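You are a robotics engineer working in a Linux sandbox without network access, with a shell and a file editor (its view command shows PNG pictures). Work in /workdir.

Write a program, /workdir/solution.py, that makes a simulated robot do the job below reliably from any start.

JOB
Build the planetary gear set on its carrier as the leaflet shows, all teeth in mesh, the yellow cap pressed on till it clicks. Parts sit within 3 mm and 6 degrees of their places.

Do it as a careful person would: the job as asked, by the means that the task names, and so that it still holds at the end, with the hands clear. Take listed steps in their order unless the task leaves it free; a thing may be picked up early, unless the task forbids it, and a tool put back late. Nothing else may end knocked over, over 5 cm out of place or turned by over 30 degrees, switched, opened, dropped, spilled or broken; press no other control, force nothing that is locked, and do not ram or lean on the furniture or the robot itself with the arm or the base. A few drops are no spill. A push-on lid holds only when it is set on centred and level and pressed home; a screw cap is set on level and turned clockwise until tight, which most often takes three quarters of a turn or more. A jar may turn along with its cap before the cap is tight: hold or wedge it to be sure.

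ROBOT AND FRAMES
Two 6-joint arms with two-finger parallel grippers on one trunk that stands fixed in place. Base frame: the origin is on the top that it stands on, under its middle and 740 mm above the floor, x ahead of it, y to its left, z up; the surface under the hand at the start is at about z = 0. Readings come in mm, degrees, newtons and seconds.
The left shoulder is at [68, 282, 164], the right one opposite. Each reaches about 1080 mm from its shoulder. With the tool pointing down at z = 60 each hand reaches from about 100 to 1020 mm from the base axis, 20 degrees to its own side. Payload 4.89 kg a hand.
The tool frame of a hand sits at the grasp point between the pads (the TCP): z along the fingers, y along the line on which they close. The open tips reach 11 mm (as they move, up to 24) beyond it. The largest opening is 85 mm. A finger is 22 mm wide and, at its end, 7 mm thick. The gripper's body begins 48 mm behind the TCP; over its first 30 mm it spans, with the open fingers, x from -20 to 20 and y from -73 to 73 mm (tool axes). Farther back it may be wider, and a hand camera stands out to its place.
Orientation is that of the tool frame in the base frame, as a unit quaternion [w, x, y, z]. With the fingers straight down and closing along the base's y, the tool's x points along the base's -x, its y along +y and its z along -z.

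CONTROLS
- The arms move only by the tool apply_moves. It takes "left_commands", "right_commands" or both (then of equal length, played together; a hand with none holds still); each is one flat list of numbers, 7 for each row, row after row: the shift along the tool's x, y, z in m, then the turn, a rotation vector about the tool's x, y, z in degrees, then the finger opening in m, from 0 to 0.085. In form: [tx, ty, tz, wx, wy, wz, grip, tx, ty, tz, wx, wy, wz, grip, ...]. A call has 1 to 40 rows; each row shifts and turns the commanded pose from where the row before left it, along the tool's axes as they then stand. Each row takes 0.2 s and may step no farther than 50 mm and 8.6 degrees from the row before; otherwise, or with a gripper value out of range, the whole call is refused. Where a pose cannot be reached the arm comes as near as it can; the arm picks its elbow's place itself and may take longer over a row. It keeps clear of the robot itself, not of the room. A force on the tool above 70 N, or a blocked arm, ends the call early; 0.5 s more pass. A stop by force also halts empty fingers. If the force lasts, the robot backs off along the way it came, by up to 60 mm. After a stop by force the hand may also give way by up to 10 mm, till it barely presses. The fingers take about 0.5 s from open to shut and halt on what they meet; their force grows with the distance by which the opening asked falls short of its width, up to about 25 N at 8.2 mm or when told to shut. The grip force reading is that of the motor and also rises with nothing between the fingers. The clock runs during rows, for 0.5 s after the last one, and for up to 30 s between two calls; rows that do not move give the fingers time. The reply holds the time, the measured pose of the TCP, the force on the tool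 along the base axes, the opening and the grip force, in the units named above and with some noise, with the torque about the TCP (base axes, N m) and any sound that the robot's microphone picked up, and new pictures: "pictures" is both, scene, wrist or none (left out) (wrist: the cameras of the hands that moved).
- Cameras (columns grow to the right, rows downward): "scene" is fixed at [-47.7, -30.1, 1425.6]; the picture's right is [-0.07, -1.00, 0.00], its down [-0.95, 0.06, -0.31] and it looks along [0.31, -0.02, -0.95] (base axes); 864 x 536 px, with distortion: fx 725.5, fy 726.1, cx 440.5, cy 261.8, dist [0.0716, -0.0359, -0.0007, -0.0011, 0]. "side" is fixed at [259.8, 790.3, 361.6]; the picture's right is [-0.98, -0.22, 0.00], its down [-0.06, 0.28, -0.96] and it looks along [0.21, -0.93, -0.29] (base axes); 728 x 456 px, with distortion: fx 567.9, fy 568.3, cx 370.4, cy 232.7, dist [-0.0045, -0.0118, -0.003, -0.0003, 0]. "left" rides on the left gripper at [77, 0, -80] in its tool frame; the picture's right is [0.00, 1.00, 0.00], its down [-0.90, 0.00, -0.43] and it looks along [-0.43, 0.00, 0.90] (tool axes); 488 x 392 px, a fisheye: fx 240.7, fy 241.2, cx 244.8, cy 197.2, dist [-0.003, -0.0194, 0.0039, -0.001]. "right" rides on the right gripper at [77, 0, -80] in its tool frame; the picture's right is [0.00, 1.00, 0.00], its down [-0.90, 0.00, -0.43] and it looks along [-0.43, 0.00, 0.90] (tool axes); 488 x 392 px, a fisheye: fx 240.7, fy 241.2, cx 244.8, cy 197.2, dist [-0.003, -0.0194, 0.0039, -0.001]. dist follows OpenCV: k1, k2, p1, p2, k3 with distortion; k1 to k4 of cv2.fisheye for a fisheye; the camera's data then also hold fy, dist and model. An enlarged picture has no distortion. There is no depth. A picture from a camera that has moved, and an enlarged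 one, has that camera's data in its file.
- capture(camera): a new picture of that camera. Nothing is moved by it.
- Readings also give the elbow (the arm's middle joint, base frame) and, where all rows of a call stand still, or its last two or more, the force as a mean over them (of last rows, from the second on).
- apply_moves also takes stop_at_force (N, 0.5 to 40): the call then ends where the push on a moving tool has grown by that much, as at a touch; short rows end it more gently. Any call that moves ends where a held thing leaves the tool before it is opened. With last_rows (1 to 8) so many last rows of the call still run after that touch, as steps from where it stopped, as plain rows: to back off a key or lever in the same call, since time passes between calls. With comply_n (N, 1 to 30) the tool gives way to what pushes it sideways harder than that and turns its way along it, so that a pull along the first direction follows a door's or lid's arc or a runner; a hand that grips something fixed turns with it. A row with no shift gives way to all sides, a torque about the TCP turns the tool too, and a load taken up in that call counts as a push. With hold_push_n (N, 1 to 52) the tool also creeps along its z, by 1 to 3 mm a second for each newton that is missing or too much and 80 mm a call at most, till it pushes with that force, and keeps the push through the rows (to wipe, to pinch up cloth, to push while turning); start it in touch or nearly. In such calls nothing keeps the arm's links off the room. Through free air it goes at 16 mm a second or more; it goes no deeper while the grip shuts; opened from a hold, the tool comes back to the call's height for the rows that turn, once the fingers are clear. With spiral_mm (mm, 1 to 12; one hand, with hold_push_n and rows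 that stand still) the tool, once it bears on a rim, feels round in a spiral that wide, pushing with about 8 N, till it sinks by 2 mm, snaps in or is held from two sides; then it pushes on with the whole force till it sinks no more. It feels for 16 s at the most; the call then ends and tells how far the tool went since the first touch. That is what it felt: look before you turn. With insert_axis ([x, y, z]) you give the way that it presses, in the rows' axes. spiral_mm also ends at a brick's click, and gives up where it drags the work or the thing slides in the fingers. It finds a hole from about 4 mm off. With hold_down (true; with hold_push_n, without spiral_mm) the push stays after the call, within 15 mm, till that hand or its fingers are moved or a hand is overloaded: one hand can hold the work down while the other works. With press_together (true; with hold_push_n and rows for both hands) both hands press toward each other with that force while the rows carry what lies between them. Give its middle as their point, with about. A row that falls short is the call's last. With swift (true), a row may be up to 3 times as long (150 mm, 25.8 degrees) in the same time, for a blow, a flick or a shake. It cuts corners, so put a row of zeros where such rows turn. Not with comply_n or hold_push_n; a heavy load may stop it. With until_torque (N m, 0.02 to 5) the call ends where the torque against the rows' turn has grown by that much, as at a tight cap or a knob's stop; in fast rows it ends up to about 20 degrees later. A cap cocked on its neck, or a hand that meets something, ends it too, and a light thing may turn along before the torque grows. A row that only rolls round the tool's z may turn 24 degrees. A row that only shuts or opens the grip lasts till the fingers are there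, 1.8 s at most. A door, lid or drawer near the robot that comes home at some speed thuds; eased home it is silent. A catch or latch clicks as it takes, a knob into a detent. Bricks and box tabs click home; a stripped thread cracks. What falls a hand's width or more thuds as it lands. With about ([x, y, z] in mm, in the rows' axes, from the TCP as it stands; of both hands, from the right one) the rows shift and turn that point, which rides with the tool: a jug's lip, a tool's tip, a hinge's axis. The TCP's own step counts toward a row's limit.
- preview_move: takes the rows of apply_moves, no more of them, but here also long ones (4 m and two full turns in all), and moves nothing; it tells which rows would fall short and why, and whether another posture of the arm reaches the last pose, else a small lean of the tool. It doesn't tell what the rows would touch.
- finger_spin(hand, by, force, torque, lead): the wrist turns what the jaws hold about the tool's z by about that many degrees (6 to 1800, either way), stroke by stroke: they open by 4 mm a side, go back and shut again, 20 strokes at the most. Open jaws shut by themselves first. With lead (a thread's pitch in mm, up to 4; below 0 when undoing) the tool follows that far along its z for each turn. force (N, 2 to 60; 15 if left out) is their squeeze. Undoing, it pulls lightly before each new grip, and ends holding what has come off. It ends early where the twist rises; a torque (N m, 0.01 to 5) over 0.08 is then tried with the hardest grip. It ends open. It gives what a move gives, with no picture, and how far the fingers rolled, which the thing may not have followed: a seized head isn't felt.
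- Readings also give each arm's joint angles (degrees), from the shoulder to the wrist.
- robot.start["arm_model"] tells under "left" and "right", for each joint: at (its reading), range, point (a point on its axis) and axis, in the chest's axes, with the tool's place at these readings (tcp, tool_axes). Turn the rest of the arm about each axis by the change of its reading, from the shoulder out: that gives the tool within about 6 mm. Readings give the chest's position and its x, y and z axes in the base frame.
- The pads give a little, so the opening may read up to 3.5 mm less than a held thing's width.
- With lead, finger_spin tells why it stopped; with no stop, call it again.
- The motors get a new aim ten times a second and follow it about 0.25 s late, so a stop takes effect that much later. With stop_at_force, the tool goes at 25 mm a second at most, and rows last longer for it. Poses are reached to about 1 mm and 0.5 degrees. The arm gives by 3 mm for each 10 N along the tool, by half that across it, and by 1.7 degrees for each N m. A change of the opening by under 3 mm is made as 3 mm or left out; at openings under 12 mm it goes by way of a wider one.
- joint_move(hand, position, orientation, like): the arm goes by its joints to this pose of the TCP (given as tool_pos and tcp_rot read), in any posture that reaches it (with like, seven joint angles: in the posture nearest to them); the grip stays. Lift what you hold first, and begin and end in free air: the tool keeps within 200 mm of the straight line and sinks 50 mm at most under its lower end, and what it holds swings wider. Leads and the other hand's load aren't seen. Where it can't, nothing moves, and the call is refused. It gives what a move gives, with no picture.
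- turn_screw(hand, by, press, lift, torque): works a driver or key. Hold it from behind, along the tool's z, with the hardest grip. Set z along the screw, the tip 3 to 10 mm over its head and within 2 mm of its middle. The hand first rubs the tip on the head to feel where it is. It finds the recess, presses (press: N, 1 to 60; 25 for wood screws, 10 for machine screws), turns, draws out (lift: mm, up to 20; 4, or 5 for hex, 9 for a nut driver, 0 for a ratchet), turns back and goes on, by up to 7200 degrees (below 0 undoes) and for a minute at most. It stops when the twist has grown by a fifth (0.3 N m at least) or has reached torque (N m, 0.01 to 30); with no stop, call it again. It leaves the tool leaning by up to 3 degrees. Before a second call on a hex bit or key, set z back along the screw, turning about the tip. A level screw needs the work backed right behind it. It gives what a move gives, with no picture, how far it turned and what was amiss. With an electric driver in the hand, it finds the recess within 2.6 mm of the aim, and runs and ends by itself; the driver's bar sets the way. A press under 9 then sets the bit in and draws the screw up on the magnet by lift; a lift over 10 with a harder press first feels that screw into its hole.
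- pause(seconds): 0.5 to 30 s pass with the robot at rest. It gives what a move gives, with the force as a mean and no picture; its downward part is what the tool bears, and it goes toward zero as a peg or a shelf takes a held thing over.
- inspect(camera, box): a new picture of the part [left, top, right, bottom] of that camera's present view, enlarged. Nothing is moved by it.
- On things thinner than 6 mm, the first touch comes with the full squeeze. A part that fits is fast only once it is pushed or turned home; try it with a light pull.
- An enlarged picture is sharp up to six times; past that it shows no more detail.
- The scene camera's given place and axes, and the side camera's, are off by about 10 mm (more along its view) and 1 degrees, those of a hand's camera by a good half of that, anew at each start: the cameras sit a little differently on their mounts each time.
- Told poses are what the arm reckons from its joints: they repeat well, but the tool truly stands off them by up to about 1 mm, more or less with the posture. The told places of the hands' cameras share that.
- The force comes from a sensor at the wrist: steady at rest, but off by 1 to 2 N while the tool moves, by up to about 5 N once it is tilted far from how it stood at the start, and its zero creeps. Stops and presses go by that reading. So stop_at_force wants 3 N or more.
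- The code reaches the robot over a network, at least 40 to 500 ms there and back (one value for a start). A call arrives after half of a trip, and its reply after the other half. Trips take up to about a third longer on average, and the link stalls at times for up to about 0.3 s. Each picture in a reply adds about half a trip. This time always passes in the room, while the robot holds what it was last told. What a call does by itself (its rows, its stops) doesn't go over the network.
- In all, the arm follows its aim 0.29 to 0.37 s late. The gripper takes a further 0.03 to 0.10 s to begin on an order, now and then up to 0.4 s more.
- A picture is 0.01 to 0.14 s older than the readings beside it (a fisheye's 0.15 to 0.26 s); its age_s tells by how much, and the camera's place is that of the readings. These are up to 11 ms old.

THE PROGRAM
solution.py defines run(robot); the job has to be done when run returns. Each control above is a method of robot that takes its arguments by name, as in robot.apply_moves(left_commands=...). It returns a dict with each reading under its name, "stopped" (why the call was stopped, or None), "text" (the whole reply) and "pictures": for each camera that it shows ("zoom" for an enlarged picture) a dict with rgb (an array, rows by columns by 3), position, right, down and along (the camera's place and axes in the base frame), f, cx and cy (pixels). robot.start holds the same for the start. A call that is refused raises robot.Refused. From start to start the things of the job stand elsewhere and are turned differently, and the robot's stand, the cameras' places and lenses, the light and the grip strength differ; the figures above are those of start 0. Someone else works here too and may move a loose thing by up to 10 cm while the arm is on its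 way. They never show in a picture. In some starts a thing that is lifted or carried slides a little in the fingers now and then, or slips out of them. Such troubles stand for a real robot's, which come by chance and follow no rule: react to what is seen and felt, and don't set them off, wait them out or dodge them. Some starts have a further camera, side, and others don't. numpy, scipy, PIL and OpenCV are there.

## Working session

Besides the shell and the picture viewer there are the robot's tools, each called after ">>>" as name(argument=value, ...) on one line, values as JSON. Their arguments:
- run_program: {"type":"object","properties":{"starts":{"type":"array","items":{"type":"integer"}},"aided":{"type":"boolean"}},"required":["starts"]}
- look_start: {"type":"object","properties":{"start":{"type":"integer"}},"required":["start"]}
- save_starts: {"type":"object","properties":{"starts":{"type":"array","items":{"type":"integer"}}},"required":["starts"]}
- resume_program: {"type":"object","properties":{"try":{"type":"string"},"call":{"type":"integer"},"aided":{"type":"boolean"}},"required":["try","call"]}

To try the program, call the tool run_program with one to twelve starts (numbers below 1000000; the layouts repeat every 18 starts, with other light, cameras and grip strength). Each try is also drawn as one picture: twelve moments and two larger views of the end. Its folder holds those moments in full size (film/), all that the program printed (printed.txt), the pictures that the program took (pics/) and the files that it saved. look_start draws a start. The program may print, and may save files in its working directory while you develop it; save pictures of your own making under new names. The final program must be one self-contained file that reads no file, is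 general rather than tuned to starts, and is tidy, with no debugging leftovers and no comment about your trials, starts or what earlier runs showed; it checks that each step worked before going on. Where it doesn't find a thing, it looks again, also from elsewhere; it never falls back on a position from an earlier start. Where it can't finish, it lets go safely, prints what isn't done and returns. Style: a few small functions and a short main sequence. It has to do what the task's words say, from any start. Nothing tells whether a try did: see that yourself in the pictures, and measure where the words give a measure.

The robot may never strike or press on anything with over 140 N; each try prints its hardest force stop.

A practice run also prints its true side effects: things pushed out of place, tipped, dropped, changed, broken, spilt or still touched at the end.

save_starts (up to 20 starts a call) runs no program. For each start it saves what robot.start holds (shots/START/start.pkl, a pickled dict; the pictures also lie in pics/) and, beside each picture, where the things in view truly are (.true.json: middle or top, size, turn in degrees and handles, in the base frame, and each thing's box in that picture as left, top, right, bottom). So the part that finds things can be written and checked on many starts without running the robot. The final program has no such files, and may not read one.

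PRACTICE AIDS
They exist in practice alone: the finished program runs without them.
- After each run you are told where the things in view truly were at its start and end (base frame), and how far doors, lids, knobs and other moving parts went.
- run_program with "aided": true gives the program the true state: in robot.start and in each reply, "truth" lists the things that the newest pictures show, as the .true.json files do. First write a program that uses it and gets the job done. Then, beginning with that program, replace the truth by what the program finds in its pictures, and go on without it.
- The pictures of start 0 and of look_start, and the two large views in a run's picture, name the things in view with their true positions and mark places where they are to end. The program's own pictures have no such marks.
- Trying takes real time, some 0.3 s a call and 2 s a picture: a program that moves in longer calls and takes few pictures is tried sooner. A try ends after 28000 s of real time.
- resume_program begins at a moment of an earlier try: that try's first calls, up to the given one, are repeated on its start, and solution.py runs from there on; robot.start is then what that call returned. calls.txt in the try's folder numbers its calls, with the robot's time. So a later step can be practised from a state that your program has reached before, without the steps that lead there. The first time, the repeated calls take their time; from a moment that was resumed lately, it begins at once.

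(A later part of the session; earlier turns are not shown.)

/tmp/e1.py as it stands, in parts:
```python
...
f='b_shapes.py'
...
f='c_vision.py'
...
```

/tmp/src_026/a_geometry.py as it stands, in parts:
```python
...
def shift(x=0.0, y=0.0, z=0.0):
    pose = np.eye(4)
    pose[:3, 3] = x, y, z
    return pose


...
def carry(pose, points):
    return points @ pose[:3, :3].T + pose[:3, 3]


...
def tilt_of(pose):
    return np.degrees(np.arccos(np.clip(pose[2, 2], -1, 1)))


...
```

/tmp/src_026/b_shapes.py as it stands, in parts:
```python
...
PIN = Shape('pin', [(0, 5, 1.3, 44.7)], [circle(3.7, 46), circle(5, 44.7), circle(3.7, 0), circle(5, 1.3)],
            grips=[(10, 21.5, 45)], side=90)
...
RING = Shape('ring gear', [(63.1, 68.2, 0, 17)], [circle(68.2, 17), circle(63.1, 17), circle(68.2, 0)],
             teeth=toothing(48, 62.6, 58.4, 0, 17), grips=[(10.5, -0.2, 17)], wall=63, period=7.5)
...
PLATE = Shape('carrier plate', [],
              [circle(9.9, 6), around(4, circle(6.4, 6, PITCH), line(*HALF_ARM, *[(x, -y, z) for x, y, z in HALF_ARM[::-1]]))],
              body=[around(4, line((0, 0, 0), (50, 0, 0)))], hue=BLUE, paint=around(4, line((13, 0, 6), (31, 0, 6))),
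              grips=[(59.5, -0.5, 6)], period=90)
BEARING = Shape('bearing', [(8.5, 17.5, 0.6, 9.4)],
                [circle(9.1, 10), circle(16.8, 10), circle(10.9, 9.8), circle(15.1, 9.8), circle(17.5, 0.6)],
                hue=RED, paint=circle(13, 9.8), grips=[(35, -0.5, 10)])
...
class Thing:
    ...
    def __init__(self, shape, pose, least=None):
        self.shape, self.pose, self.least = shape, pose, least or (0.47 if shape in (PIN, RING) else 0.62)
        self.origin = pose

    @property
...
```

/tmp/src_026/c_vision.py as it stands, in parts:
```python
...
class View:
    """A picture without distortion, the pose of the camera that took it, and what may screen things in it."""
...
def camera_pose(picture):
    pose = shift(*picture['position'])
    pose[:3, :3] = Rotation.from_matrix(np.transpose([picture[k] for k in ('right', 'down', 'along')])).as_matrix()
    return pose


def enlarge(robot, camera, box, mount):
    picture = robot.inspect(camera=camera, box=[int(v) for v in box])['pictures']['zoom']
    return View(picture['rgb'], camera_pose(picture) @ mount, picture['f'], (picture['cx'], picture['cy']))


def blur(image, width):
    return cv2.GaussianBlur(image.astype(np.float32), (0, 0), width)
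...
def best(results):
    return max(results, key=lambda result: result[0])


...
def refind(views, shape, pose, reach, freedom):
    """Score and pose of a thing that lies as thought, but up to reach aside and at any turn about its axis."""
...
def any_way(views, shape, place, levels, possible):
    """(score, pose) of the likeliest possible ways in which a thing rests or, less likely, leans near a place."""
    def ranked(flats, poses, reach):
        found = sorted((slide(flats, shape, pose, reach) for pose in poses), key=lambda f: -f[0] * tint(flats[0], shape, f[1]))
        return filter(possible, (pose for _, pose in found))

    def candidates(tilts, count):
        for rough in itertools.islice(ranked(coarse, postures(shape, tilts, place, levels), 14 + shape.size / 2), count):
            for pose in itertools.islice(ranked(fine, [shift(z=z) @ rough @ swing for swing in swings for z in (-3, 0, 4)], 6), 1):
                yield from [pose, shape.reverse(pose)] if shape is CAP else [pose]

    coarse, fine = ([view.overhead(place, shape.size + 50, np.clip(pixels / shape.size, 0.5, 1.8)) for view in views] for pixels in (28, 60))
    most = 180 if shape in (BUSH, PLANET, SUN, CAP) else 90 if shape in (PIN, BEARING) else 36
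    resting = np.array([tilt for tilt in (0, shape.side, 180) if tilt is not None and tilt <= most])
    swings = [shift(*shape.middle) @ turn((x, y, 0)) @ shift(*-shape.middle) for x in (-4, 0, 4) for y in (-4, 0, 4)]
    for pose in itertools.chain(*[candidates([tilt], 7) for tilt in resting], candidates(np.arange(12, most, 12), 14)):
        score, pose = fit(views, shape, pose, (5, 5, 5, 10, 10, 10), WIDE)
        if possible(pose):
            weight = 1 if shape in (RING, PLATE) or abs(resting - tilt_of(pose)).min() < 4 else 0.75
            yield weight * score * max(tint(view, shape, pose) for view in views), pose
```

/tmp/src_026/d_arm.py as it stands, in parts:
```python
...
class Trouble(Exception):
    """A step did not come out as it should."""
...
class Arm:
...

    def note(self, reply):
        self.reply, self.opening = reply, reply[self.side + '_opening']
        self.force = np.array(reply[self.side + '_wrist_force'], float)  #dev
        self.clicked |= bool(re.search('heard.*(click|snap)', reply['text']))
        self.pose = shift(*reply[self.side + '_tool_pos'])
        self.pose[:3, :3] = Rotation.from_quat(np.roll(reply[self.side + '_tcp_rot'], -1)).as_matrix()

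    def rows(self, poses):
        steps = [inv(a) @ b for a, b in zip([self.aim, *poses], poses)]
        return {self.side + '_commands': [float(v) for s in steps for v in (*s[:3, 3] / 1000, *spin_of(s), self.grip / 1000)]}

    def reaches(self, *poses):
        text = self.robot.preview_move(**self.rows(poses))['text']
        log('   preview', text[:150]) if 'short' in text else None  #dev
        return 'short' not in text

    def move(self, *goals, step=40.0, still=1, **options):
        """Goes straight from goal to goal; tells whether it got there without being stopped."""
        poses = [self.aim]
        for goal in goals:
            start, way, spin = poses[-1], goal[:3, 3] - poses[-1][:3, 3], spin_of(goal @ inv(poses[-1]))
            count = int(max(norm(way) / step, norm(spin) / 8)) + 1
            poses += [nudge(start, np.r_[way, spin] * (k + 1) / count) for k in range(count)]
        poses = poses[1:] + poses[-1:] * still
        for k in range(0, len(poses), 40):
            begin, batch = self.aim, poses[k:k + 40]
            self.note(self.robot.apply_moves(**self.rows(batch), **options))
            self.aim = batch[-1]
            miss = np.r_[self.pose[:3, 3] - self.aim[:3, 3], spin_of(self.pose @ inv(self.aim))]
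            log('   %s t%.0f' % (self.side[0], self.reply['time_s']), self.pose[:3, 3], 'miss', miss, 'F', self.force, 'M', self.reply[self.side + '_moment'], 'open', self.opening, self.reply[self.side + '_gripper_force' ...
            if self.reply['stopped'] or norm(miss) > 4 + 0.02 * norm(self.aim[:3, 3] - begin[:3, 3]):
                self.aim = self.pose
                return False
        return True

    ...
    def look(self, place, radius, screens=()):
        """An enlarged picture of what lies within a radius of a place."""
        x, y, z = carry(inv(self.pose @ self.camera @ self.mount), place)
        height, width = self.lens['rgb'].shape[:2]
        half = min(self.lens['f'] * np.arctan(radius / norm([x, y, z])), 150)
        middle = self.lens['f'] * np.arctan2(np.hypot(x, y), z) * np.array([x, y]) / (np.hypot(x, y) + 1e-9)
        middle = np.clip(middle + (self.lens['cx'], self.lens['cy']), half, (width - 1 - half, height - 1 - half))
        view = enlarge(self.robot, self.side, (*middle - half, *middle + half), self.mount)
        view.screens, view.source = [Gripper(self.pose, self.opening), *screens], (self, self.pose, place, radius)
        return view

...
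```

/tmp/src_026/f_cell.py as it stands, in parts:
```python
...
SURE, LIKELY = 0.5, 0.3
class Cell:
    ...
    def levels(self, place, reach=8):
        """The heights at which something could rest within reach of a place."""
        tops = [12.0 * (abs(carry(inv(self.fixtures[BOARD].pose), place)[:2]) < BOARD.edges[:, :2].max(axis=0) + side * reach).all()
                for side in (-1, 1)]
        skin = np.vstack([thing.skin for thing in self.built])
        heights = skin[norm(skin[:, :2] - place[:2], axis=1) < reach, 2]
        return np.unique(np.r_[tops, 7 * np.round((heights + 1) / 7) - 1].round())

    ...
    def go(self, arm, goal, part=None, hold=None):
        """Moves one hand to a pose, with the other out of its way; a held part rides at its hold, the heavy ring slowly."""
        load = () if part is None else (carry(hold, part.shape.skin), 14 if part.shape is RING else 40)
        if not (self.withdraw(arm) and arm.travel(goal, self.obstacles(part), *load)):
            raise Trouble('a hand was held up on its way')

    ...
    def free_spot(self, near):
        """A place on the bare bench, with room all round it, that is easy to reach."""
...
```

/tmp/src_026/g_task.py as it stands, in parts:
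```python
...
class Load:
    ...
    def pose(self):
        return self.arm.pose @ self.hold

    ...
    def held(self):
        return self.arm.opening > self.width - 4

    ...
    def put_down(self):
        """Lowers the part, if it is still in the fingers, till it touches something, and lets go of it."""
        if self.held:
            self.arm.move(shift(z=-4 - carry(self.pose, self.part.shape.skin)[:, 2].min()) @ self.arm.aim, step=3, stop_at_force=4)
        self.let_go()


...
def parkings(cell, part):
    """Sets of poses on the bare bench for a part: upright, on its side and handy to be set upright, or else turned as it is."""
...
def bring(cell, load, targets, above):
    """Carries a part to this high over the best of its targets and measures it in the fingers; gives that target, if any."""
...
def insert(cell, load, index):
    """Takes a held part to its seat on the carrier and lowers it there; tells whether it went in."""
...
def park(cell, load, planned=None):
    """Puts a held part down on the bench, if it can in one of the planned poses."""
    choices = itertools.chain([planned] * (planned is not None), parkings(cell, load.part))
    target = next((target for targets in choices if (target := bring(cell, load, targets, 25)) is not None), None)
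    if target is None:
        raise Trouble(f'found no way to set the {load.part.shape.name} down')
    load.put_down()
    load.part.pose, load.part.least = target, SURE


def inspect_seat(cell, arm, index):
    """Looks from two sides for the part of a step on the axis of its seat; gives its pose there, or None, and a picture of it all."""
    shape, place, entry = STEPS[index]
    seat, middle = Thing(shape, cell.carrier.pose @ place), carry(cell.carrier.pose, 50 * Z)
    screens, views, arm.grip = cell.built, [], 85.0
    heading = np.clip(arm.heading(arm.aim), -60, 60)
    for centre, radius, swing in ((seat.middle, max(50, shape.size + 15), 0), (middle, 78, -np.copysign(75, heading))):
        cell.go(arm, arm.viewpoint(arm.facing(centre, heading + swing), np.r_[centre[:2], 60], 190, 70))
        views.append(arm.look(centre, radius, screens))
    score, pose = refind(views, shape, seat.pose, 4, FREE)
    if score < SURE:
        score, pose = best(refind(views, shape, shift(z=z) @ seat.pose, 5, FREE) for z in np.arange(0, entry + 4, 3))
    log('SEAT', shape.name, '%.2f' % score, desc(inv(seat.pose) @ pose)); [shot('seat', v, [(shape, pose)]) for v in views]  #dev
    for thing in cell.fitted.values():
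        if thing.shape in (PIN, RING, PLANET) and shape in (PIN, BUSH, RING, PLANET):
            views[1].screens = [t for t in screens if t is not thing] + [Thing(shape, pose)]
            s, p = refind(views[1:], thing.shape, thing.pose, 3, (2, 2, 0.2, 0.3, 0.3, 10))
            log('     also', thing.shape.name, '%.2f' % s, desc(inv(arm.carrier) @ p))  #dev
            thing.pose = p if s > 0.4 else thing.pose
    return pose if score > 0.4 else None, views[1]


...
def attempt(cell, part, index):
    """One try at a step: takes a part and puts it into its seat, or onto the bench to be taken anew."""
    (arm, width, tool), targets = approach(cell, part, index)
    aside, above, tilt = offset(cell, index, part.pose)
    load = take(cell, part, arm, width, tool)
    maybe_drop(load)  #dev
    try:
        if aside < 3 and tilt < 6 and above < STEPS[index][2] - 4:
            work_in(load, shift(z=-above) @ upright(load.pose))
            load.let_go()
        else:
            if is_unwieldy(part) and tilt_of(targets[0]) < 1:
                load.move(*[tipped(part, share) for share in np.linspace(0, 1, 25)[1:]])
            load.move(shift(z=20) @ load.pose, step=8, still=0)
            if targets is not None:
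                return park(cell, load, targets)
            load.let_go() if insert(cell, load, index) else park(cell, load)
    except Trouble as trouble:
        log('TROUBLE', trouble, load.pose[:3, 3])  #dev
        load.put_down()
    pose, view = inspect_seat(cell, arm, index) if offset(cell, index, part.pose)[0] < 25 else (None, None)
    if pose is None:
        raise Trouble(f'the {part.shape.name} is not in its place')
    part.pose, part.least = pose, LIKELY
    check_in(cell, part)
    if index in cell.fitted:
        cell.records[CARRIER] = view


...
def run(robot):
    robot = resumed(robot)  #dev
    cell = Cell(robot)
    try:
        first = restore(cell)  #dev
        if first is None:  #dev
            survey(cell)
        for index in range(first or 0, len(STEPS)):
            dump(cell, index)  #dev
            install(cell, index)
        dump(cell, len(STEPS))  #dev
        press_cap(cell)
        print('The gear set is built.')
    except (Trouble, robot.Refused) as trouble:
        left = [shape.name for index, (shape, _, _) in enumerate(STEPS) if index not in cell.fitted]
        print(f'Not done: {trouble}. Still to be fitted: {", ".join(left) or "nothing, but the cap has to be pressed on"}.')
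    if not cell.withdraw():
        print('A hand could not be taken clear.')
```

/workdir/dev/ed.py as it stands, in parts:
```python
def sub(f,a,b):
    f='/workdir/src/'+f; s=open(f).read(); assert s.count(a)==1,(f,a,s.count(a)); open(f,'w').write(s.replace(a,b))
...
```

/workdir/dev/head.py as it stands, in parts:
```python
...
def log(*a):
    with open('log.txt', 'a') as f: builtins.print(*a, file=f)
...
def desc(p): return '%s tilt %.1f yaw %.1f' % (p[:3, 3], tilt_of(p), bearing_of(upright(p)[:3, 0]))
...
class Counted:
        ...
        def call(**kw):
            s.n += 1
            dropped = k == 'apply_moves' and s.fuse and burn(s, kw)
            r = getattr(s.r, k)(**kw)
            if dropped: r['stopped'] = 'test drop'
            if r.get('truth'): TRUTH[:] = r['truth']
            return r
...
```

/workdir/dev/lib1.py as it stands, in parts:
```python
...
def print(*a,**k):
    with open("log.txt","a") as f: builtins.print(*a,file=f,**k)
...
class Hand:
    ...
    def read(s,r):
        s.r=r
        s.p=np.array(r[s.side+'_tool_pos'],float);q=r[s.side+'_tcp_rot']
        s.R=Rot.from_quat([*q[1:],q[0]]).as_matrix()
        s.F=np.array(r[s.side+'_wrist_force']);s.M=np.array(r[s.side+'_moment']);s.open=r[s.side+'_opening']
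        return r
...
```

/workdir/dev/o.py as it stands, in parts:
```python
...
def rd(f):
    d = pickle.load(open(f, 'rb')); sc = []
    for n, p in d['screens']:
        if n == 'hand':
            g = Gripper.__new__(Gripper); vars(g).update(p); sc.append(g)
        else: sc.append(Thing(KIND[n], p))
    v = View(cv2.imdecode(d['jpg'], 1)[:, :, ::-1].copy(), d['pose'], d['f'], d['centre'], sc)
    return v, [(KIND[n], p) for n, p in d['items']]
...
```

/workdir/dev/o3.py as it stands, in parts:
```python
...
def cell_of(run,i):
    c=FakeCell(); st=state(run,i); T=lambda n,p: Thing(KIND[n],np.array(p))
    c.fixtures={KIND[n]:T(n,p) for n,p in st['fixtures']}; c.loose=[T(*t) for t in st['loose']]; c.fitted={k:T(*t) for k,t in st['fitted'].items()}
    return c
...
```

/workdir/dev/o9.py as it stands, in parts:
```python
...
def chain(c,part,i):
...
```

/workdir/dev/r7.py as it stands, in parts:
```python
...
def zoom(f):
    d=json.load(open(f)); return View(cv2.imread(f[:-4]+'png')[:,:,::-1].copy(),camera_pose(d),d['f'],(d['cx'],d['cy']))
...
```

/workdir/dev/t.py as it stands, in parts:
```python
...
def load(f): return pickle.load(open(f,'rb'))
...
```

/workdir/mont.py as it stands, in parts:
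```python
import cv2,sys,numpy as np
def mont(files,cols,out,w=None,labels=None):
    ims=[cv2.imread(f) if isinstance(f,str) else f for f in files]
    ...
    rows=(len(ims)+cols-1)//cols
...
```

View /workdir/v/b.png

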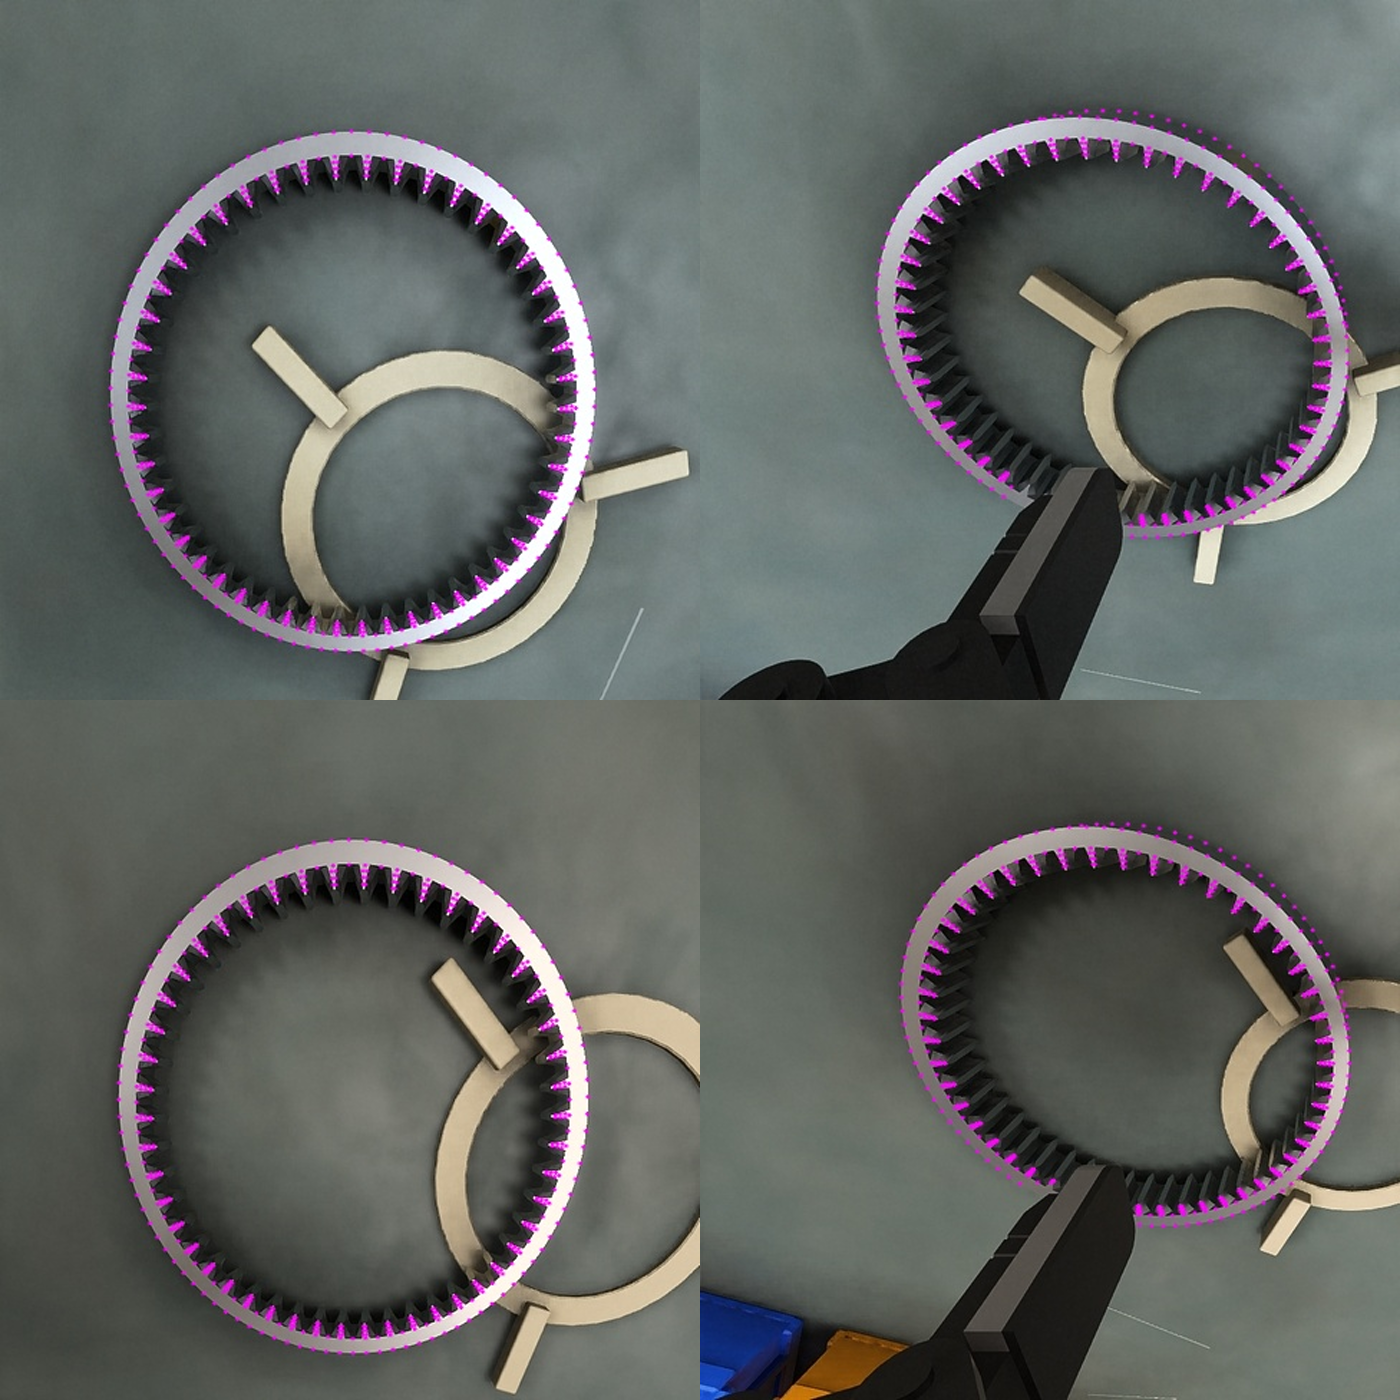

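```bash
cd /workdir && awk '/^STEP 15/{p=1} p{print}' runs/026_start70/log.txt | grep -v 'shot p.*_\(review\|before\)' | cut -c1-220 | head -90; grep -n 'study ball\|study bear' runs/026_start70/log.txt
```

```text
STEP 15 call 516 time 994.9 cpu 202
   r t1003 [ 459.  -420.2  340.1] miss [-1.1  -0.3   0.1  -0.23  0.11  0.11] F [ 0.3 -0.1 -0.3] M [0.03, 0.04, 0.03] open 84.8 0.1  
PLAN bearing [250.38 265.19   0.  ] tilt 0.0 yaw 0.0 | left [246.61 265.19  27.71] tilt 8.0 yaw 0.0 
   l t1007 [326.1 265.1 102. ] miss [-0.39 -0.89  0.2   0.13 -0.32  0.22] F [-1.7 -0.8  0.5] M [0.08, -0.24, 0.01] open 85.2 0.0  
seen 0.67 [247.31 263.66  -0.24] tilt 0.1 yaw 0.0
   shot p130_bearing [('ball bearing', [250.0, 264.0, 12.0], 25)]
   l t1010 [252.3 263.7  92.3] miss [-0.29  0.07  0.46  0.09  0.02 -0.01] F [-0.3  0.2  0.2] M [-0.04, -0.03, 0.03] open 85.2 0.1  
seen 0.60 [251.35 263.72   0.39] tilt 0.7 yaw -0.0
   shot p131_bearing [('ball bearing', [250.0, 264.0, 12.0], 25)]
TROUBLE the bearing is not where it was [247.31 263.66   4.76]
   l t1015 [460.6 420.6 339.7] miss [ 0.5   0.5  -0.3  -0.34  0.   -0.  ] F [-0.7 -0.8 -0.3] M [0.1, -0.09, 0.02] open 85.2 0.1  
   r t1022 [380.9   4.6 170.9] miss [-0.2   0.5   1.1  -0.02 -0.26 -0.  ] F [-0.2 -0.8  0.5] M [0.14, -0.05, 0.04] open 84.8 0.0  
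   r t1030 [ 460.7 -419.6  339.6] miss [ 0.6   0.3  -0.4   0.23  0.11  0.  ] F [ 0.2 -0.5  0.2] M [0.1, 0.02, 0.02] open 84.8 0.0  
   l t1032 [484.5 441.9 338.7] miss [ 0.6   0.2  -0.6   0.   -0.11 -0.11] F [-0.3 -0.9 -0.7] M [0.1, -0.05, 0.03] open 85.2 0.0  
   l t1035 [471.  122.4 340.7] miss [-0.3  -0.1   0.3   0.04  0.11  0.  ] F [-0.3 -0.5 -0.2] M [0.04, -0.03, 0.02] open 85.2 0.0  
   l t1039 [154.6  97.6 339.4] miss [ 0.1   0.   -0.6   0.02 -0.16  0.  ] F [-0.3 -0.8 -0.7] M [0.09, -0.03, 0.02] open 85.2 0.1  
   l t1044 [277.2 347.8 325.4] miss [ 0.2   0.1  -0.4  -0.11  0.13 -0.09] F [-0.5 -0.1  0. ] M [-0.01, -0.04, 0.0] open 85.2 0.0  
   l t1047 [460.5 419.6 339.5] miss [ 0.4  -0.5  -0.5   0.    0.11 -0.23] F [-0.6 -0.2 -0.5] M [0.0, -0.08, 0.01] open 85.2 0.1  
   r t1049 [ 483.7 -440.5  340.7] miss [ 0.   -0.6   0.1   0.23 -0.01  0.11] F [-0.4 -0.4 -0.2] M [0.08, -0.05, 0.03] open 84.8 0.0  
   r t1053 [ 470.8 -121.   339.6] miss [ 0.5   0.   -0.8   0.07 -0.22 -0.25] F [-0.3 -0.4  0.1] M [0.09, -0.06, 0.03] open 84.8 0.1  
   r t1057 [153.3 -99.2 339.6] miss [ 0.5  -1.3  -0.1   0.05  0.32  0.25] F [ 0.5 -0.8 -0.1] M [0.14, 0.06, 0.0] open 84.8 0.2  
   r t1061 [ 275.4 -346.8  326.9] miss [-0.4   0.1   1.5  -0.34 -0.04  0.06] F [-1.   0.4  0.8] M [-0.05, -0.19, 0.06] open 84.8 0.1  
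origin changed False trust 0.70
hints [array([250., 265.,   5.])]
   r t1067 [ 460.6 -420.5  340.7] miss [ 0.5  -0.6   0.7  -0.   -0.11 -0.  ] F [-0.1  0.   0.2] M [0.0, -0.04, 0.03] open 84.8 0.1  
   l t1071 [286.9 235.9 125.1] miss [-0.35 -0.3   0.3   0.18  0.18 -0.  ] F [-0.4 -0.1 -0.2] M [-0.01, -0.07, 0.03] open 85.2 0.2  
   l t1074 [331.7 290.6 124.6] miss [ 0.43  0.27 -0.37  0.09  0.09 -0.  ] F [-1.  -0.8 -0.7] M [0.07, -0.15, 0.03] open 85.2 0.0  
study bearing [250.38 265.19   5.  ] 0.76 [249.83 262.22   2.63] tilt 3.7 yaw 0.7
   shot p150_study [('ball bearing', [250.0, 264.0, 12.0], 25)]
   shot p151_study [('ball bearing', [250.0, 264.0, 12.0], 25)]
PLAN bearing [249.83 262.22   2.63] tilt 3.7 yaw 0.7 | left [245.91 263.68  30.28] tilt 8.8 yaw 4.9 
   l t1084 [325.1 276.7 104.5] miss [ 0.15  0.19  0.33 -0.02 -0.13  0.25] F [-0.7 -1.2  0.1] M [0.14, -0.11, 0.02] open 85.2 0.0  
seen 0.69 [247.88 262.66   2.5 ] tilt 3.7 yaw 0.7
   shot p152_bearing [('ball bearing', [250.0, 264.0, 12.0], 25)]
   l t1087 [252.6 269.2  94. ] miss [ 0.01  0.1  -0.39 -0.03 -0.13  0.18] F [-0.5 -0.4  0.7] M [0.05, -0.08, 0.02] open 85.2 0.0  
seen 0.71 [250.56 263.15   4.06] tilt 2.7 yaw 1.6
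   shot p153_bearing [('ball bearing', [250.0, 264.0, 12.0], 25)]
   l t1090 [252.6 265.   96.4] miss [ 0.48 -0.29  0.15 -0.39 -0.07  0.16] F [-0.3 -0.4 -0.5] M [0.03, -0.02, 0.02] open 43.6 0.0  
   l t1092 [247.6 264.3  51.3] miss [-0.06  0.03 -0.21  0.15 -0.19 -0.44] F [-0.5 -0.5  0.8] M [0.07, -0.08, 0.01] open 43.6 0.2  
   l t1094 [246.  264.   31.4] miss [ 0.32  0.18 -0.19  0.18 -0.07  0.13] F [-0.2 -0.4  0.2] M [0.04, -0.01, 0.01] open 43.6 0.0  
   l t1096 [245.9 264.   31.4] miss [ 0.22  0.18 -0.19  0.18 -0.07  0.13] F [-0.5 -0.4  0.4] M [0.05, -0.03, 0.02] open 34.8 38.1  
   l t1098 [246.1 264.   50.9] miss [ 0.2  0.  -0.5  0.  -0.   0. ] F [-0.2 -0.7 -0.7] M [0.07, -0.02, 0.0] open 34.8 38.4  
   l t1102 [383.4   1.9 143.1] miss [ 0.67  0.39 -0.75  0.17  0.07  0.02] F [-0.8 -0.3 -0.1] M [0.01, -0.1, 0.03] open 34.8 38.1  
held 0.71 moved [-1.45 -0.48 -1.09] turned [ -0.76 -24.94  -2.15]
   shot p154_held [('ball bearing', [385.0, 0.0, 123.0], 23)]
   l t1107 [386.9  -5.  142.9] miss [-0.11  0.21 -0.16  0.06  0.18 -0.06] F [-0.1  1.3  0.4] M [-0.25, 0.01, 0.07] open 34.8 37.5  
held 0.92 moved [ 0.46  0.23 -1.4 ] turned [ 0.15 -2.22  1.22]
   shot p155_held 
TROUBLE found no way to set the bearing down [385.3   -1.02 117.6 ]
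   l t1112 [388.   -5.1  91. ] miss [ 1.05  0.01 67.19  0.03  0.09 -0.03] F [-0.8  1.1  0.3] M [-0.16, 0.0, 0.06] open 34.8 38.0 stopped in row 20 (left hand): the force on the tool changed by as much as was asked; the c
   l t1114 [387.9  -5.1  90.9] miss [-0.1  0.  -0.1 -0.   0.  -0. ] F [-0.2  1.4 -0.3] M [-0.18, 0.04, 0.07] open 43.6 0.1  
   l t1115 [389.4 -13.  103.7] miss [-0.54  0.03  0.12 -0.17 -0.04  0.08] F [ 0.5  1.  -0.3] M [-0.13, 0.11, 0.11] open 43.6 0.0  
   l t1117 [396.5 -39.3 145.9] miss [ 0.11  0.16  0.37 -0.   -0.    0.  ] F [0.6 1.1 0.3] M [-0.17, 0.12, 0.12] open 43.6 0.0  
   l t1120 [386.8  -7.1 169.8] miss [-0.63  0.42  0.   -0.13 -0.34  0.1 ] F [-0.5 -1.4 -0.5] M [0.16, -0.09, 0.01] open 85.2 0.0  
   l t1124 [392.2  -0.1 169.5] miss [ 0.12  0.35 -0.3   0.11 -0.   -0.2 ] F [-0.6 -1.3  0.4] M [0.17, -0.08, 0.04] open 85.2 0.1  
SEAT bearing 0.74 [ 0.25 -1.37 -0.93] tilt 2.4 yaw 0.0
   shot p156_seat 
   shot p157_seat 
STEP 16 call 579 time 1123.7 cpu 216
PLAN cap [220.69 183.87   0.  ] tilt 0.0 yaw 0.0 | left [220.69 183.87  26.98] tilt 0.0 yaw -60.0 
   l t1128 [252.4 130.2 108.7] miss [ 0.07 -0.46 -0.44 -0.21 -0.14 -0.  ] F [-0.5 -0.9 -0.5] M [0.1, -0.07, 0.02] open 85.2 0.1  
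seen 0.98 [221.27 183.9   -0.12] tilt 0.0 yaw 0.0
   shot p158_cap 
   l t1131 [220.4 183.   91.9] miss [-0.87 -0.9   0.04 -0.    0.26  0.18] F [-0.4 -0.4  0.6] M [0.02, -0.06, 0.01] open 85.2 0.0  
seen 0.95 [221.44 183.96  -0.1 ] tilt 0.4 yaw 0.0
   shot p159_cap 
   l t1134 [221.7 183.8  91.5] miss [ 0.26 -0.16 -0.39 -0.01 -0.26  0.08] F [-0.1 -0.8  0. ] M [0.09, -0.02, 0.03] open 28.4 0.0  
   l t1136 [221.1 183.9  53.2] miss [-0.34 -0.06  0.31 -0.04  0.16  0.14] F [-0.8 -0.3  0.1] M [0.01, -0.11, 0.03] open 28.4 0.1  
   l t1138 [221.2 183.6  26.6] miss [-0.24 -0.36 -0.29 -0.04  0.16  0.14] F [-0.3 -0.6  0.1] M [0.06, -0.04, 0.05] open 28.4 0.1  
   l t1140 [221.2 183.6  26.5] miss [-0.24 -0.36 -0.39 -0.04  0.16  0.14] F [-0.3 -0.6 -0.1] M [0.05, -0.03, 0.04] open 20.0 37.9  
   l t1141 [221.  183.8  46. ] miss [-0.2  0.2 -0.5  0.   0.   0. ] F [-0.6 -0.7 -0.6] M [0.07, -0.09, 0.03] open 20.0 37.8  
   l t1145 [385.   -1.7 142.7] miss [-0.29 -0.61 -0.84 -0.04  0.16  0.09] F [ 0.1 -0.5 -0.5] M [0.02, 0.03, 0.02] open 20.0 37.5  
held 0.78 moved [-0.18 -0.24 -0.29] turned [-0.58  0.52  0.04]
   shot p160_held 
   l t1148 [385.6  -1.7 120.1] miss [ 0.59 -0.27  1.56 -0.07 -0.36  0.09] F [0.4 0.9 3.9] M [0.05, -0.03, 0.03] open 20.0 37.8  
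   l t1149 [385.8  -1.4 110.6] miss [ 0.51 -0.31  3.06 -0.01 -0.26  0.09] F [ 0.1 -0.6  1.2] M [0.13, 0.01, 0.02] open 20.0 38.0 stopped in row 5 (left hand): the force on the tool changed by as much as was asked; the co
  height 1.1 [ 0.63 -0.32]
   l t1151 [385.8  -1.4 110.6] miss [ 0.  0.  0. -0. -0. -0.] F [ 0.1 -1.3  0.2] M [0.16, 0.02, 0.02] open 28.0 0.1  
   l t1152 [385.4  -1.4 125.4] miss [-0.37 -0.01 -0.2   0.   -0.   -0.  ] F [-0.4 -0.6 -0.5] M [0.05, -0.05, 0.01] open 28.0 0.0  
   l t1154 [385.3  -1.2 175.3] miss [-0.39  0.14 -0.3   0.    0.   -0.  ] F [-0.5 -0.9 -0.8] M [0.1, -0.07, 0.0] open 28.0 0.1  
   l t1156 [389.8  -6.6 170.2] miss [ 0.36 -0.18  0.4  -0.06 -0.1   0.02] F [-0.6 -0.2  0.3] M [-0.01, -0.08, 0.03] open 85.2 0.2  
   l t1161 [390.9   2.2 169.6] miss [-0.64  0.42 -0.2   0.03 -0.23 -0.02] F [ 0.  -1.1  0.4] M [0.11, -0.01, 0.02] open 85.2 0.1  
SEAT cap 0.82 [ 0.59 -1.08  1.  ] tilt 0.3 yaw 0.0
   shot p161_seat 
   shot p162_seat 
STEP 17 call 604 time 1160.6 cpu 217
   l t1165 [385.7  -2.3 148.8] miss [-0.01 -0.34 -0.04  0.2   0.16  0.14] F [ 0.1 -1.  -0.9] M [0.12, 0.01, 0.04] open 0.0 30.3  
   l t1169 [385.6  -2.8 124. ] miss [-0.11 -0.84 15.16  0.2   0.16  0.14] F [-0.1 -2.   3.1] M [0.18, -0.03, 0.02] open 0.0 28.1 stopped in row 14 (left hand): the force on the tool changed by as much as was asked; the c
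PRESS 25 0.2 True
   l t1170 [385.5  -1.  148.9] miss [-0.21  0.96  0.06 -0.51 -0.26 -0.37] F [-0.3 -1.  -0.4] M [0.12, -0.04, 0.03] open 0.0 30.4  
692:study bearing [250.38 265.19   5.  ] 0.76 [249.83 262.22   2.63] tilt 3.7 yaw 0.7
```

```bash
cd /workdir && python3 mont.py v/b.png 3 480 runs/026_start70/p13[01]_bearing.jpg runs/026_start70/p15[01]_study.jpg runs/026_start70/p15[45]_held.jpg; cat dev/o.py; cat dev/o3.py | head -40; grep -l "^study bearing" runs/0[12]*/log.txt | while read f; do echo $f; grep -A1 "^study bearing" $f | cut -c1-170; done
```

```text
import glob, pickle, sys, re, os, time
exec(''.join(open(f).read() for f in sorted(glob.glob('/workdir/src/[a-z]_*.py'))))
exec(open('/workdir/dev/head.py').read())
def log(*a): print(*a)
KIND = {s.name: s for s in list(globals().values()) if isinstance(s, Shape)}
def shot(*a, **k): pass
def rd(f):
    d = pickle.load(open(f, 'rb')); sc = []
    for n, p in d['screens']:
        if n == 'hand':
            g = Gripper.__new__(Gripper); vars(g).update(p); sc.append(g)
        else: sc.append(Thing(KIND[n], p))
    v = View(cv2.imdecode(d['jpg'], 1)[:, :, ::-1].copy(), d['pose'], d['f'], d['centre'], sc)
    return v, [(KIND[n], p) for n, p in d['items']]
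def state(run, i):
    g = {}; exec(open(f'{run}/state_{i:02d}.txt').read(), g); return g['STATE']
def draw(v, items):
    im = v.rgb[:, :, ::-1].copy()
    for sh, pose in items:
        for u in v.outline(sh, pose, True)[1]:
            if np.abs(u).max() < 5000: cv2.circle(im, tuple(np.round(u * 16).astype(int)), 12, (255, 0, 255), -1, cv2.LINE_AA, 4)
    return im
sys.path.insert(0, '/workdir')
from mont import mont
exec(open('/workdir/dev/o.py').read())
class FakeCell(Cell):
    def __init__(s): s.arms=[]; s.withdraw=lambda *a: True; s.fixtures={}; s.loose=[]; s.fitted={}; s.bumps=[]
def cell_of(run,i):
    c=FakeCell(); st=state(run,i); T=lambda n,p: Thing(KIND[n],np.array(p))
    c.fixtures={KIND[n]:T(n,p) for n,p in st['fixtures']}; c.loose=[T(*t) for t in st['loose']]; c.fitted={k:T(*t) for k,t in st['fitted'].items()}
    return c
if __name__=='__main__':
  for run,sh,true,pat,i in [('runs/015_start4',SUN,(552,296),'sweep',0),('runs/015_start4',SUN,(552,296),'search',13),('runs/015_start13',SUN,(262,439),'search',13),('runs/015_start2',BUSH,(333,408),'sweep',0)]:
    c=cell_of(run,i); c.loose=[t for t in c.loose if not (t.shape is sh and tilt_of(t.pose)>50)]
    fs=sorted(glob.glob(f'{run}/p*_{pat}.pkl')); fs=fs[1:9] if pat=='search' else fs
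    t=time.time(); H=[(s,p) for s,_,p in c.candidates([rd(f)[0] for f in fs],[sh]) if c.is_free(sh,p)]
    print(run,sh.name,len(H),'%.1fs'%(time.time()-t))
    for k,(s,p) in enumerate(H):
        ok=norm(carry(p,sh.middle)[:2]-true)<25
        if k<6 or ok: print('  ',k,'%.2f'%s,carry(p,sh.middle).round(),'%.0f'%tilt_of(p),'TRUE'*ok.item())
runs/016_start16/log.txt
study bearing [250.16 263.67   5.  ] 0.87 [252.69 264.92   7.16] tilt 25.0 yaw -167.3
   shot p091_study [('ball bearing', [250.0, 264.0, 12.0], 25)]
runs/021_start38/log.txt
study bearing [522.44  91.08   5.  ] 0.94 [521.73  89.27  -0.39] tilt 1.2 yaw 0.0
   shot p267_study [('planet pin', [384.0, -40.0, 46.0], 180)]
runs/025_start51/log.txt
study bearing [532.23  68.78   5.  ] 0.95 [532.19  69.38   0.62] tilt 0.8 yaw -0.0
   shot p154_study 
--
study bearing [532.23  68.78   5.  ] 0.95 [532.92  69.74   0.47] tilt 3.6 yaw -154.3
   shot p176_study 
runs/026_start63/log.txt
study bearing [347.73 245.17   5.  ] 0.59 [348.53 248.01   7.52] tilt 31.5 yaw -81.7
   shot p147_study [('ball bearing', [348.0, 245.0, 13.0], 31)]
runs/026_start70/log.txt
study bearing [250.38 265.19   5.  ] 0.76 [249.83 262.22   2.63] tilt 3.7 yaw 0.7
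   shot p150_study [('ball bearing', [250.0, 264.0, 12.0], 25)]
```

View /workdir/v/b.png

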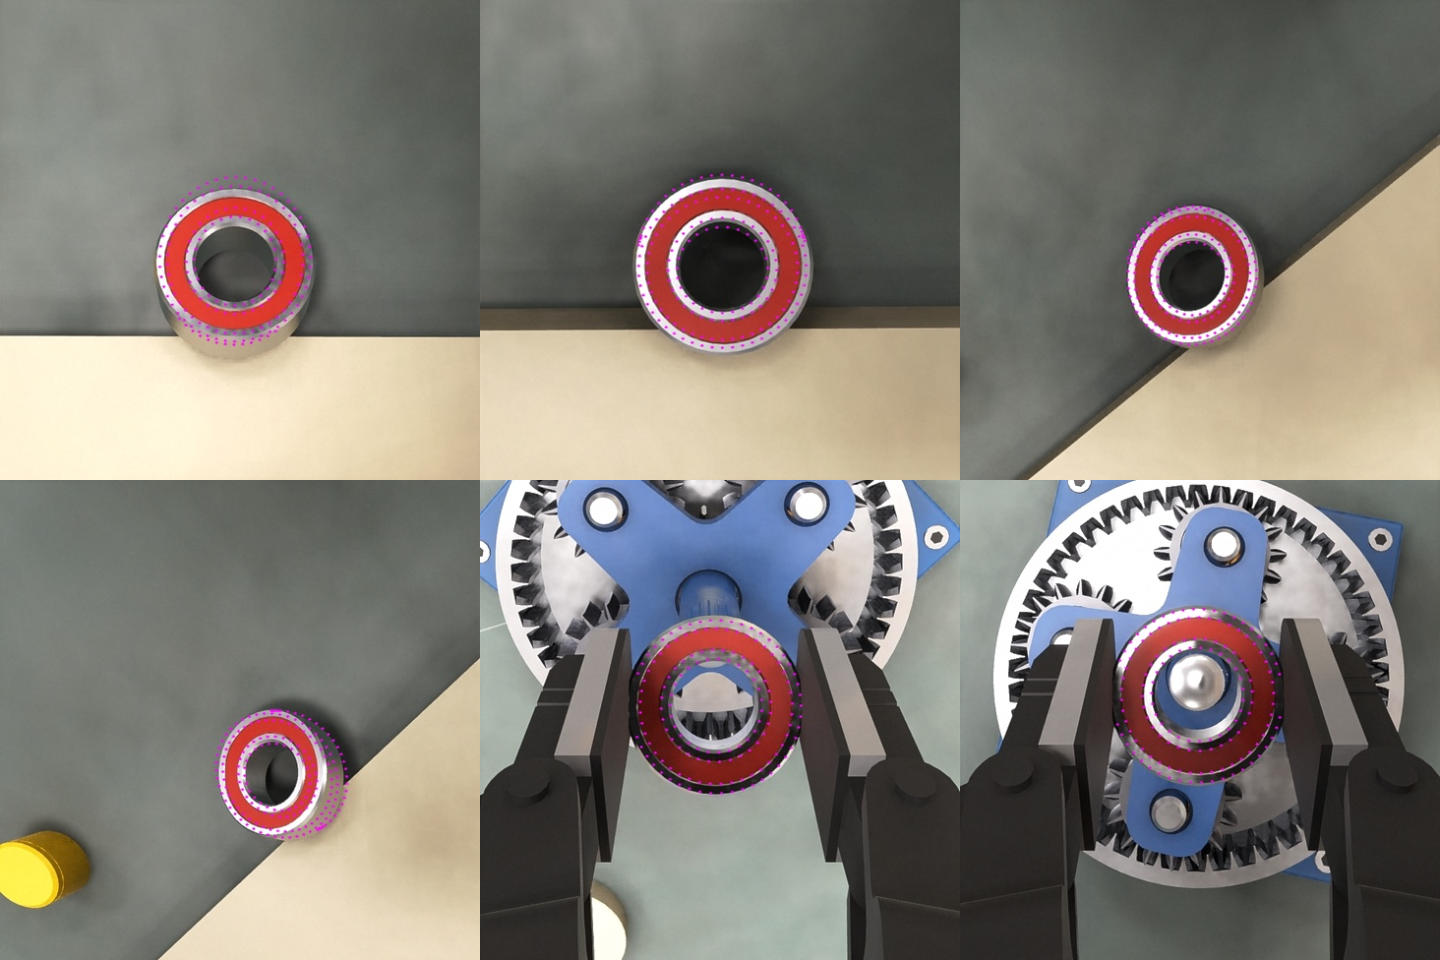

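```bash
cd /workdir && for k in bearing cap bush pin planet_gear sun_gear carrier_plate ring_gear; do echo -n "$k: "; grep -h -B1 "shot p[0-9]*_$k" runs/02[2-6]*/log.txt | grep '^seen' | awk '{print $2}' | sort -n | awk '{a[NR]=$1} END{for(i=1;i<=12;i++) printf "%s ", a[i]; print " ... p10", a[int(NR*.1)], "med", a[int(NR/2)], "n", NR}'; done
cat > /tmp/t1.py <<'E'
exec(open('/workdir/dev/o3.py').read().split("if __name__")[0])
for run,n,place in [('runs/026_start70',150,(250.4,265.2,5)),('runs/026_start63',147,(347.7,245.2,5)),('runs/025_start51',154,(532.2,68.8,5)),('runs/025_start51',176,(532.2,68.8,5)),('runs/021_start38',267,(522.4,91,5))]:
    c=cell_of(run,15) if os.path.exists(run+'/state_15.txt') else cell_of(run,0)
    views=[rd(f'{run}/p{k:03d}_study.pkl')[0] for k in (n,n+1)]; place=np.array(place,float)
    r=sorted(any_way(views,BEARING,place,c.levels(place,BEARING.size),lambda p:True),key=lambda f:-f[0]/(1 if tilt_of(f[1])<4 else .75))
    print(run)
    for s,p in r[:5]+[best(r)]: print('   %.2f raw %.2f'%(s,s/(1 if tilt_of(p)<4 else .75)),carry(p,BEARING.middle),'%.1f'%tilt_of(p))
E
python3 /tmp/t1.py
```

```text
bearing: 0.49 0.56 0.58 0.60 0.66 0.67 0.69 0.71 0.79 0.80 0.83 0.84  ... p10 0.60 med 0.91 n 49
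cap: 0.60 0.63 0.63 0.66 0.78 0.82 0.85 0.89 0.90 0.90 0.92 0.92  ... p10 0.66 med 0.94 n 44
bush: 0.00 0.31 0.37 0.38 0.45 0.47 0.51 0.53 0.67 0.68 0.71 0.71  ... p10 0.81 med 0.93 n 245
pin: 0.49 0.54 0.56 0.63 0.63 0.66 0.66 0.66 0.66 0.68 0.68 0.68  ... p10 0.74 med 0.85 n 222
planet_gear: 0.44 0.46 0.47 0.49 0.49 0.54 0.55 0.57 0.57 0.58 0.60 0.63  ... p10 0.77 med 0.83 n 192
sun_gear: 0.30 0.47 0.49 0.50 0.50 0.50 0.51 0.52 0.52 0.53 0.69 0.72  ... p10 0.50 med 0.77 n 54
carrier_plate: 0.88 0.88 0.89 0.89 0.89 0.89 0.89 0.90 0.90 0.90 0.90 0.90  ... p10 0.89 med 0.92 n 44
ring_gear: 0.28 0.37 0.43 0.47 0.61 0.63 0.67 0.68 0.70 0.70 0.70 0.71  ... p10 0.70 med 0.74 n 93
runs/026_start70
   0.68 raw 0.91 [250.21 263.43  11.78] 24.9
   0.68 raw 0.91 [250.2  263.43  11.78] 24.9
   0.68 raw 0.91 [250.2  263.42  11.74] 24.8
   0.68 raw 0.90 [250.22 263.43  11.67] 25.1
   0.67 raw 0.90 [250.2  263.43  11.79] 25.0
   0.76 raw 0.76 [249.85 262.5    7.73] 3.2
runs/026_start63
   0.59 raw 0.78 [348.49 245.5   11.91] 31.9
   0.58 raw 0.78 [348.53 245.53  11.7 ] 32.1
   0.58 raw 0.78 [348.54 245.51  12.12] 28.0
   0.58 raw 0.77 [348.62 246.04  11.91] 30.3
   0.57 raw 0.76 [348.5  245.46  10.07] 24.9
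   0.59 raw 0.78 [348.49 245.5   11.91] 31.9
runs/025_start51
   0.94 raw 0.94 [532.13  69.38   5.73] 2.9
   0.94 raw 0.94 [532.08  69.38   5.73] 0.3
   0.94 raw 0.94 [532.07  69.4    5.72] 0.2
   0.94 raw 0.94 [532.07  69.39   5.7 ] 0.3
   0.94 raw 0.94 [532.03  69.36   5.71] 0.5
   0.94 raw 0.94 [532.13  69.38   5.73] 2.9
runs/025_start51
   0.95 raw 0.95 [532.63  69.67   5.42] 3.7
   0.94 raw 0.94 [532.25  69.65   6.07] 0.1
   0.94 raw 0.94 [532.24  69.65   6.07] 0.4
   0.94 raw 0.94 [532.25  69.67   6.1 ] 0.4
   0.93 raw 0.93 [532.23  69.67   6.1 ] 0.6
   0.95 raw 0.95 [532.63  69.67   5.42] 3.7
runs/021_start38
   0.94 raw 0.94 [521.64  89.25   4.62] 1.2
   0.94 raw 0.94 [521.61  89.24   4.64] 0.9
   0.70 raw 0.94 [521.68  88.86   4.17] 6.7
   0.93 raw 0.93 [521.63  89.25   4.59] 1.1
   0.93 raw 0.93 [521.62  89.23   4.62] 1.1
   0.94 raw 0.94 [521.64  89.25   4.62] 1.2
```

```bash
cd /workdir && cat > /tmp/e.py <<'E'
import sys; sys.path.insert(0,'/workdir/dev')
from ed import sub
sub('c_vision.py',"weight = 1 if shape in (RING, PLATE) or","weight = 1 if shape in (RING, PLATE, BEARING) or")
sub('b_shapes.py',"""        self.shape, self.pose, self.least = shape, pose, least or (0.47 if shape in (PIN, RING) else 0.62)
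        self.origin = pose
""","""        self.shape, self.pose, self.origin = shape, pose, pose
        self.least = least or {PIN: 0.47, RING: 0.47, BEARING: 0.72}.get(shape, 0.62)
""")
sub('c_vision.py','''def enlarge(robot, camera, box, mount):
    picture = robot.inspect(camera=camera, box=[int(v) for v in box])['pictures']['zoom']
    return View(picture['rgb'], camera_pose(picture) @ mount, picture['f'], (picture['cx'], picture['cy']))


''','')
sub('d_arm.py','''        view = enlarge(self.robot, self.side, (*middle - half, *middle + half), self.mount)
''','''        zoom = self.call('inspect', camera=self.side, box=[int(v) for v in (*middle - half, *middle + half)])['pictures']['zoom']
        view = View(zoom['rgb'], camera_pose(zoom) @ self.mount, zoom['f'], (zoom['cx'], zoom['cy']))
''')
sub('d_arm.py','''    def note(self, reply):
''','''    def call(self, control, **arguments):
        try:
            return getattr(self.robot, control)(**arguments)
        except self.robot.Refused as refusal:
            raise Trouble(f'the robot refused a call: {refusal}') from refusal

    def note(self, reply):
''')
sub('d_arm.py',"self.robot.preview_move(**self.rows(poses))","self.call('preview_move', **self.rows(poses))")
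sub('d_arm.py',"self.robot.apply_moves(**self.rows(batch), **options)","self.call('apply_moves', **self.rows(batch), **options)")
sub('g_task.py',"except (Trouble, robot.Refused) as trouble:","except Trouble as trouble:")
sub('g_task.py','''    """Puts a held part down on the bench, if it can in one of the planned poses."""
    choices = itertools.chain([planned] * (planned is not None), parkings(cell, load.part))
    target = next((target for targets in choices if (target := bring(cell, load, targets, 25)) is not None), None)
    if target is None:
        raise Trouble(f'found no way to set the {load.part.shape.name} down')
    load.put_down()
    load.part.pose, load.part.least = target, SURE
''','''    """Puts a held part down on the bench: in one of the planned poses, or in another one, or else just as it is held."""
    arm, part = load.arm, load.part
    choices = itertools.chain([planned] * (planned is not None), parkings(cell, part))
    target = next((target for targets in choices if (target := bring(cell, load, targets, 25)) is not None), None)
    if target is None:
        cell.go(arm, shift(*cell.free_spot(load.pose[:3, 3]) + 80 * Z - load.pose[:3, 3]) @ arm.aim, part, load.hold)
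    load.put_down()
    part.pose, part.least = part.pose if target is None else target, SURE
''')
sub('g_task.py',"""            s, p = refind(views[1:], thing.shape, thing.pose, 3, (2, 2, 0.2, 0.3, 0.3, 10))
            log('     also', thing.shape.name, '%.2f' % s, desc(inv(arm.carrier) @ p))  #dev
            thing.pose = p if s > 0.4 else thing.pose
""","""            seen, now = refind(views[1:], thing.shape, thing.pose, 3, (2, 2, 0.2, 0.3, 0.3, 10))
            log('     also', thing.shape.name, '%.2f' % seen, desc(inv(arm.carrier) @ now))  #dev
            thing.pose = now if seen > 0.4 else thing.pose
""")
E
python3 /tmp/e.py && ./mk.sh && grep -h PRESS runs/02[2-6]*/log.txt | awk '{print $2,$3,$4}' | sort -k2 -n | tr '\n' ';'; cat src/*.py | grep -v '#dev' | awk '{print length}' | sort -n | awk '{a[NR]=$1; if($1>120)c++; if($1>130)d++; if($1>140)e++} END{print NR, c, d, e, a[NR]}'; python3 -m pyflakes --version; python3 -m black --version
```

```text
25 0.2 True;25 0.3 True;25 0.3 True;25 0.3 True;25 0.4 True;25 0.4 True;25 0.4 True;25 0.5 True;25 0.5 True;25 0.5 True;25 0.5 True;25 0.6 True;25 0.7 True;25 0.7 True;25 0.7 True;25 0.8 True;25 0.8 True;25 1.1 True;25 1.2 True;25 1.3 True;25 1.6 True;1483 64 15 3 145
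python3.13: No module named pyflakes
python3.13: No module named black
```

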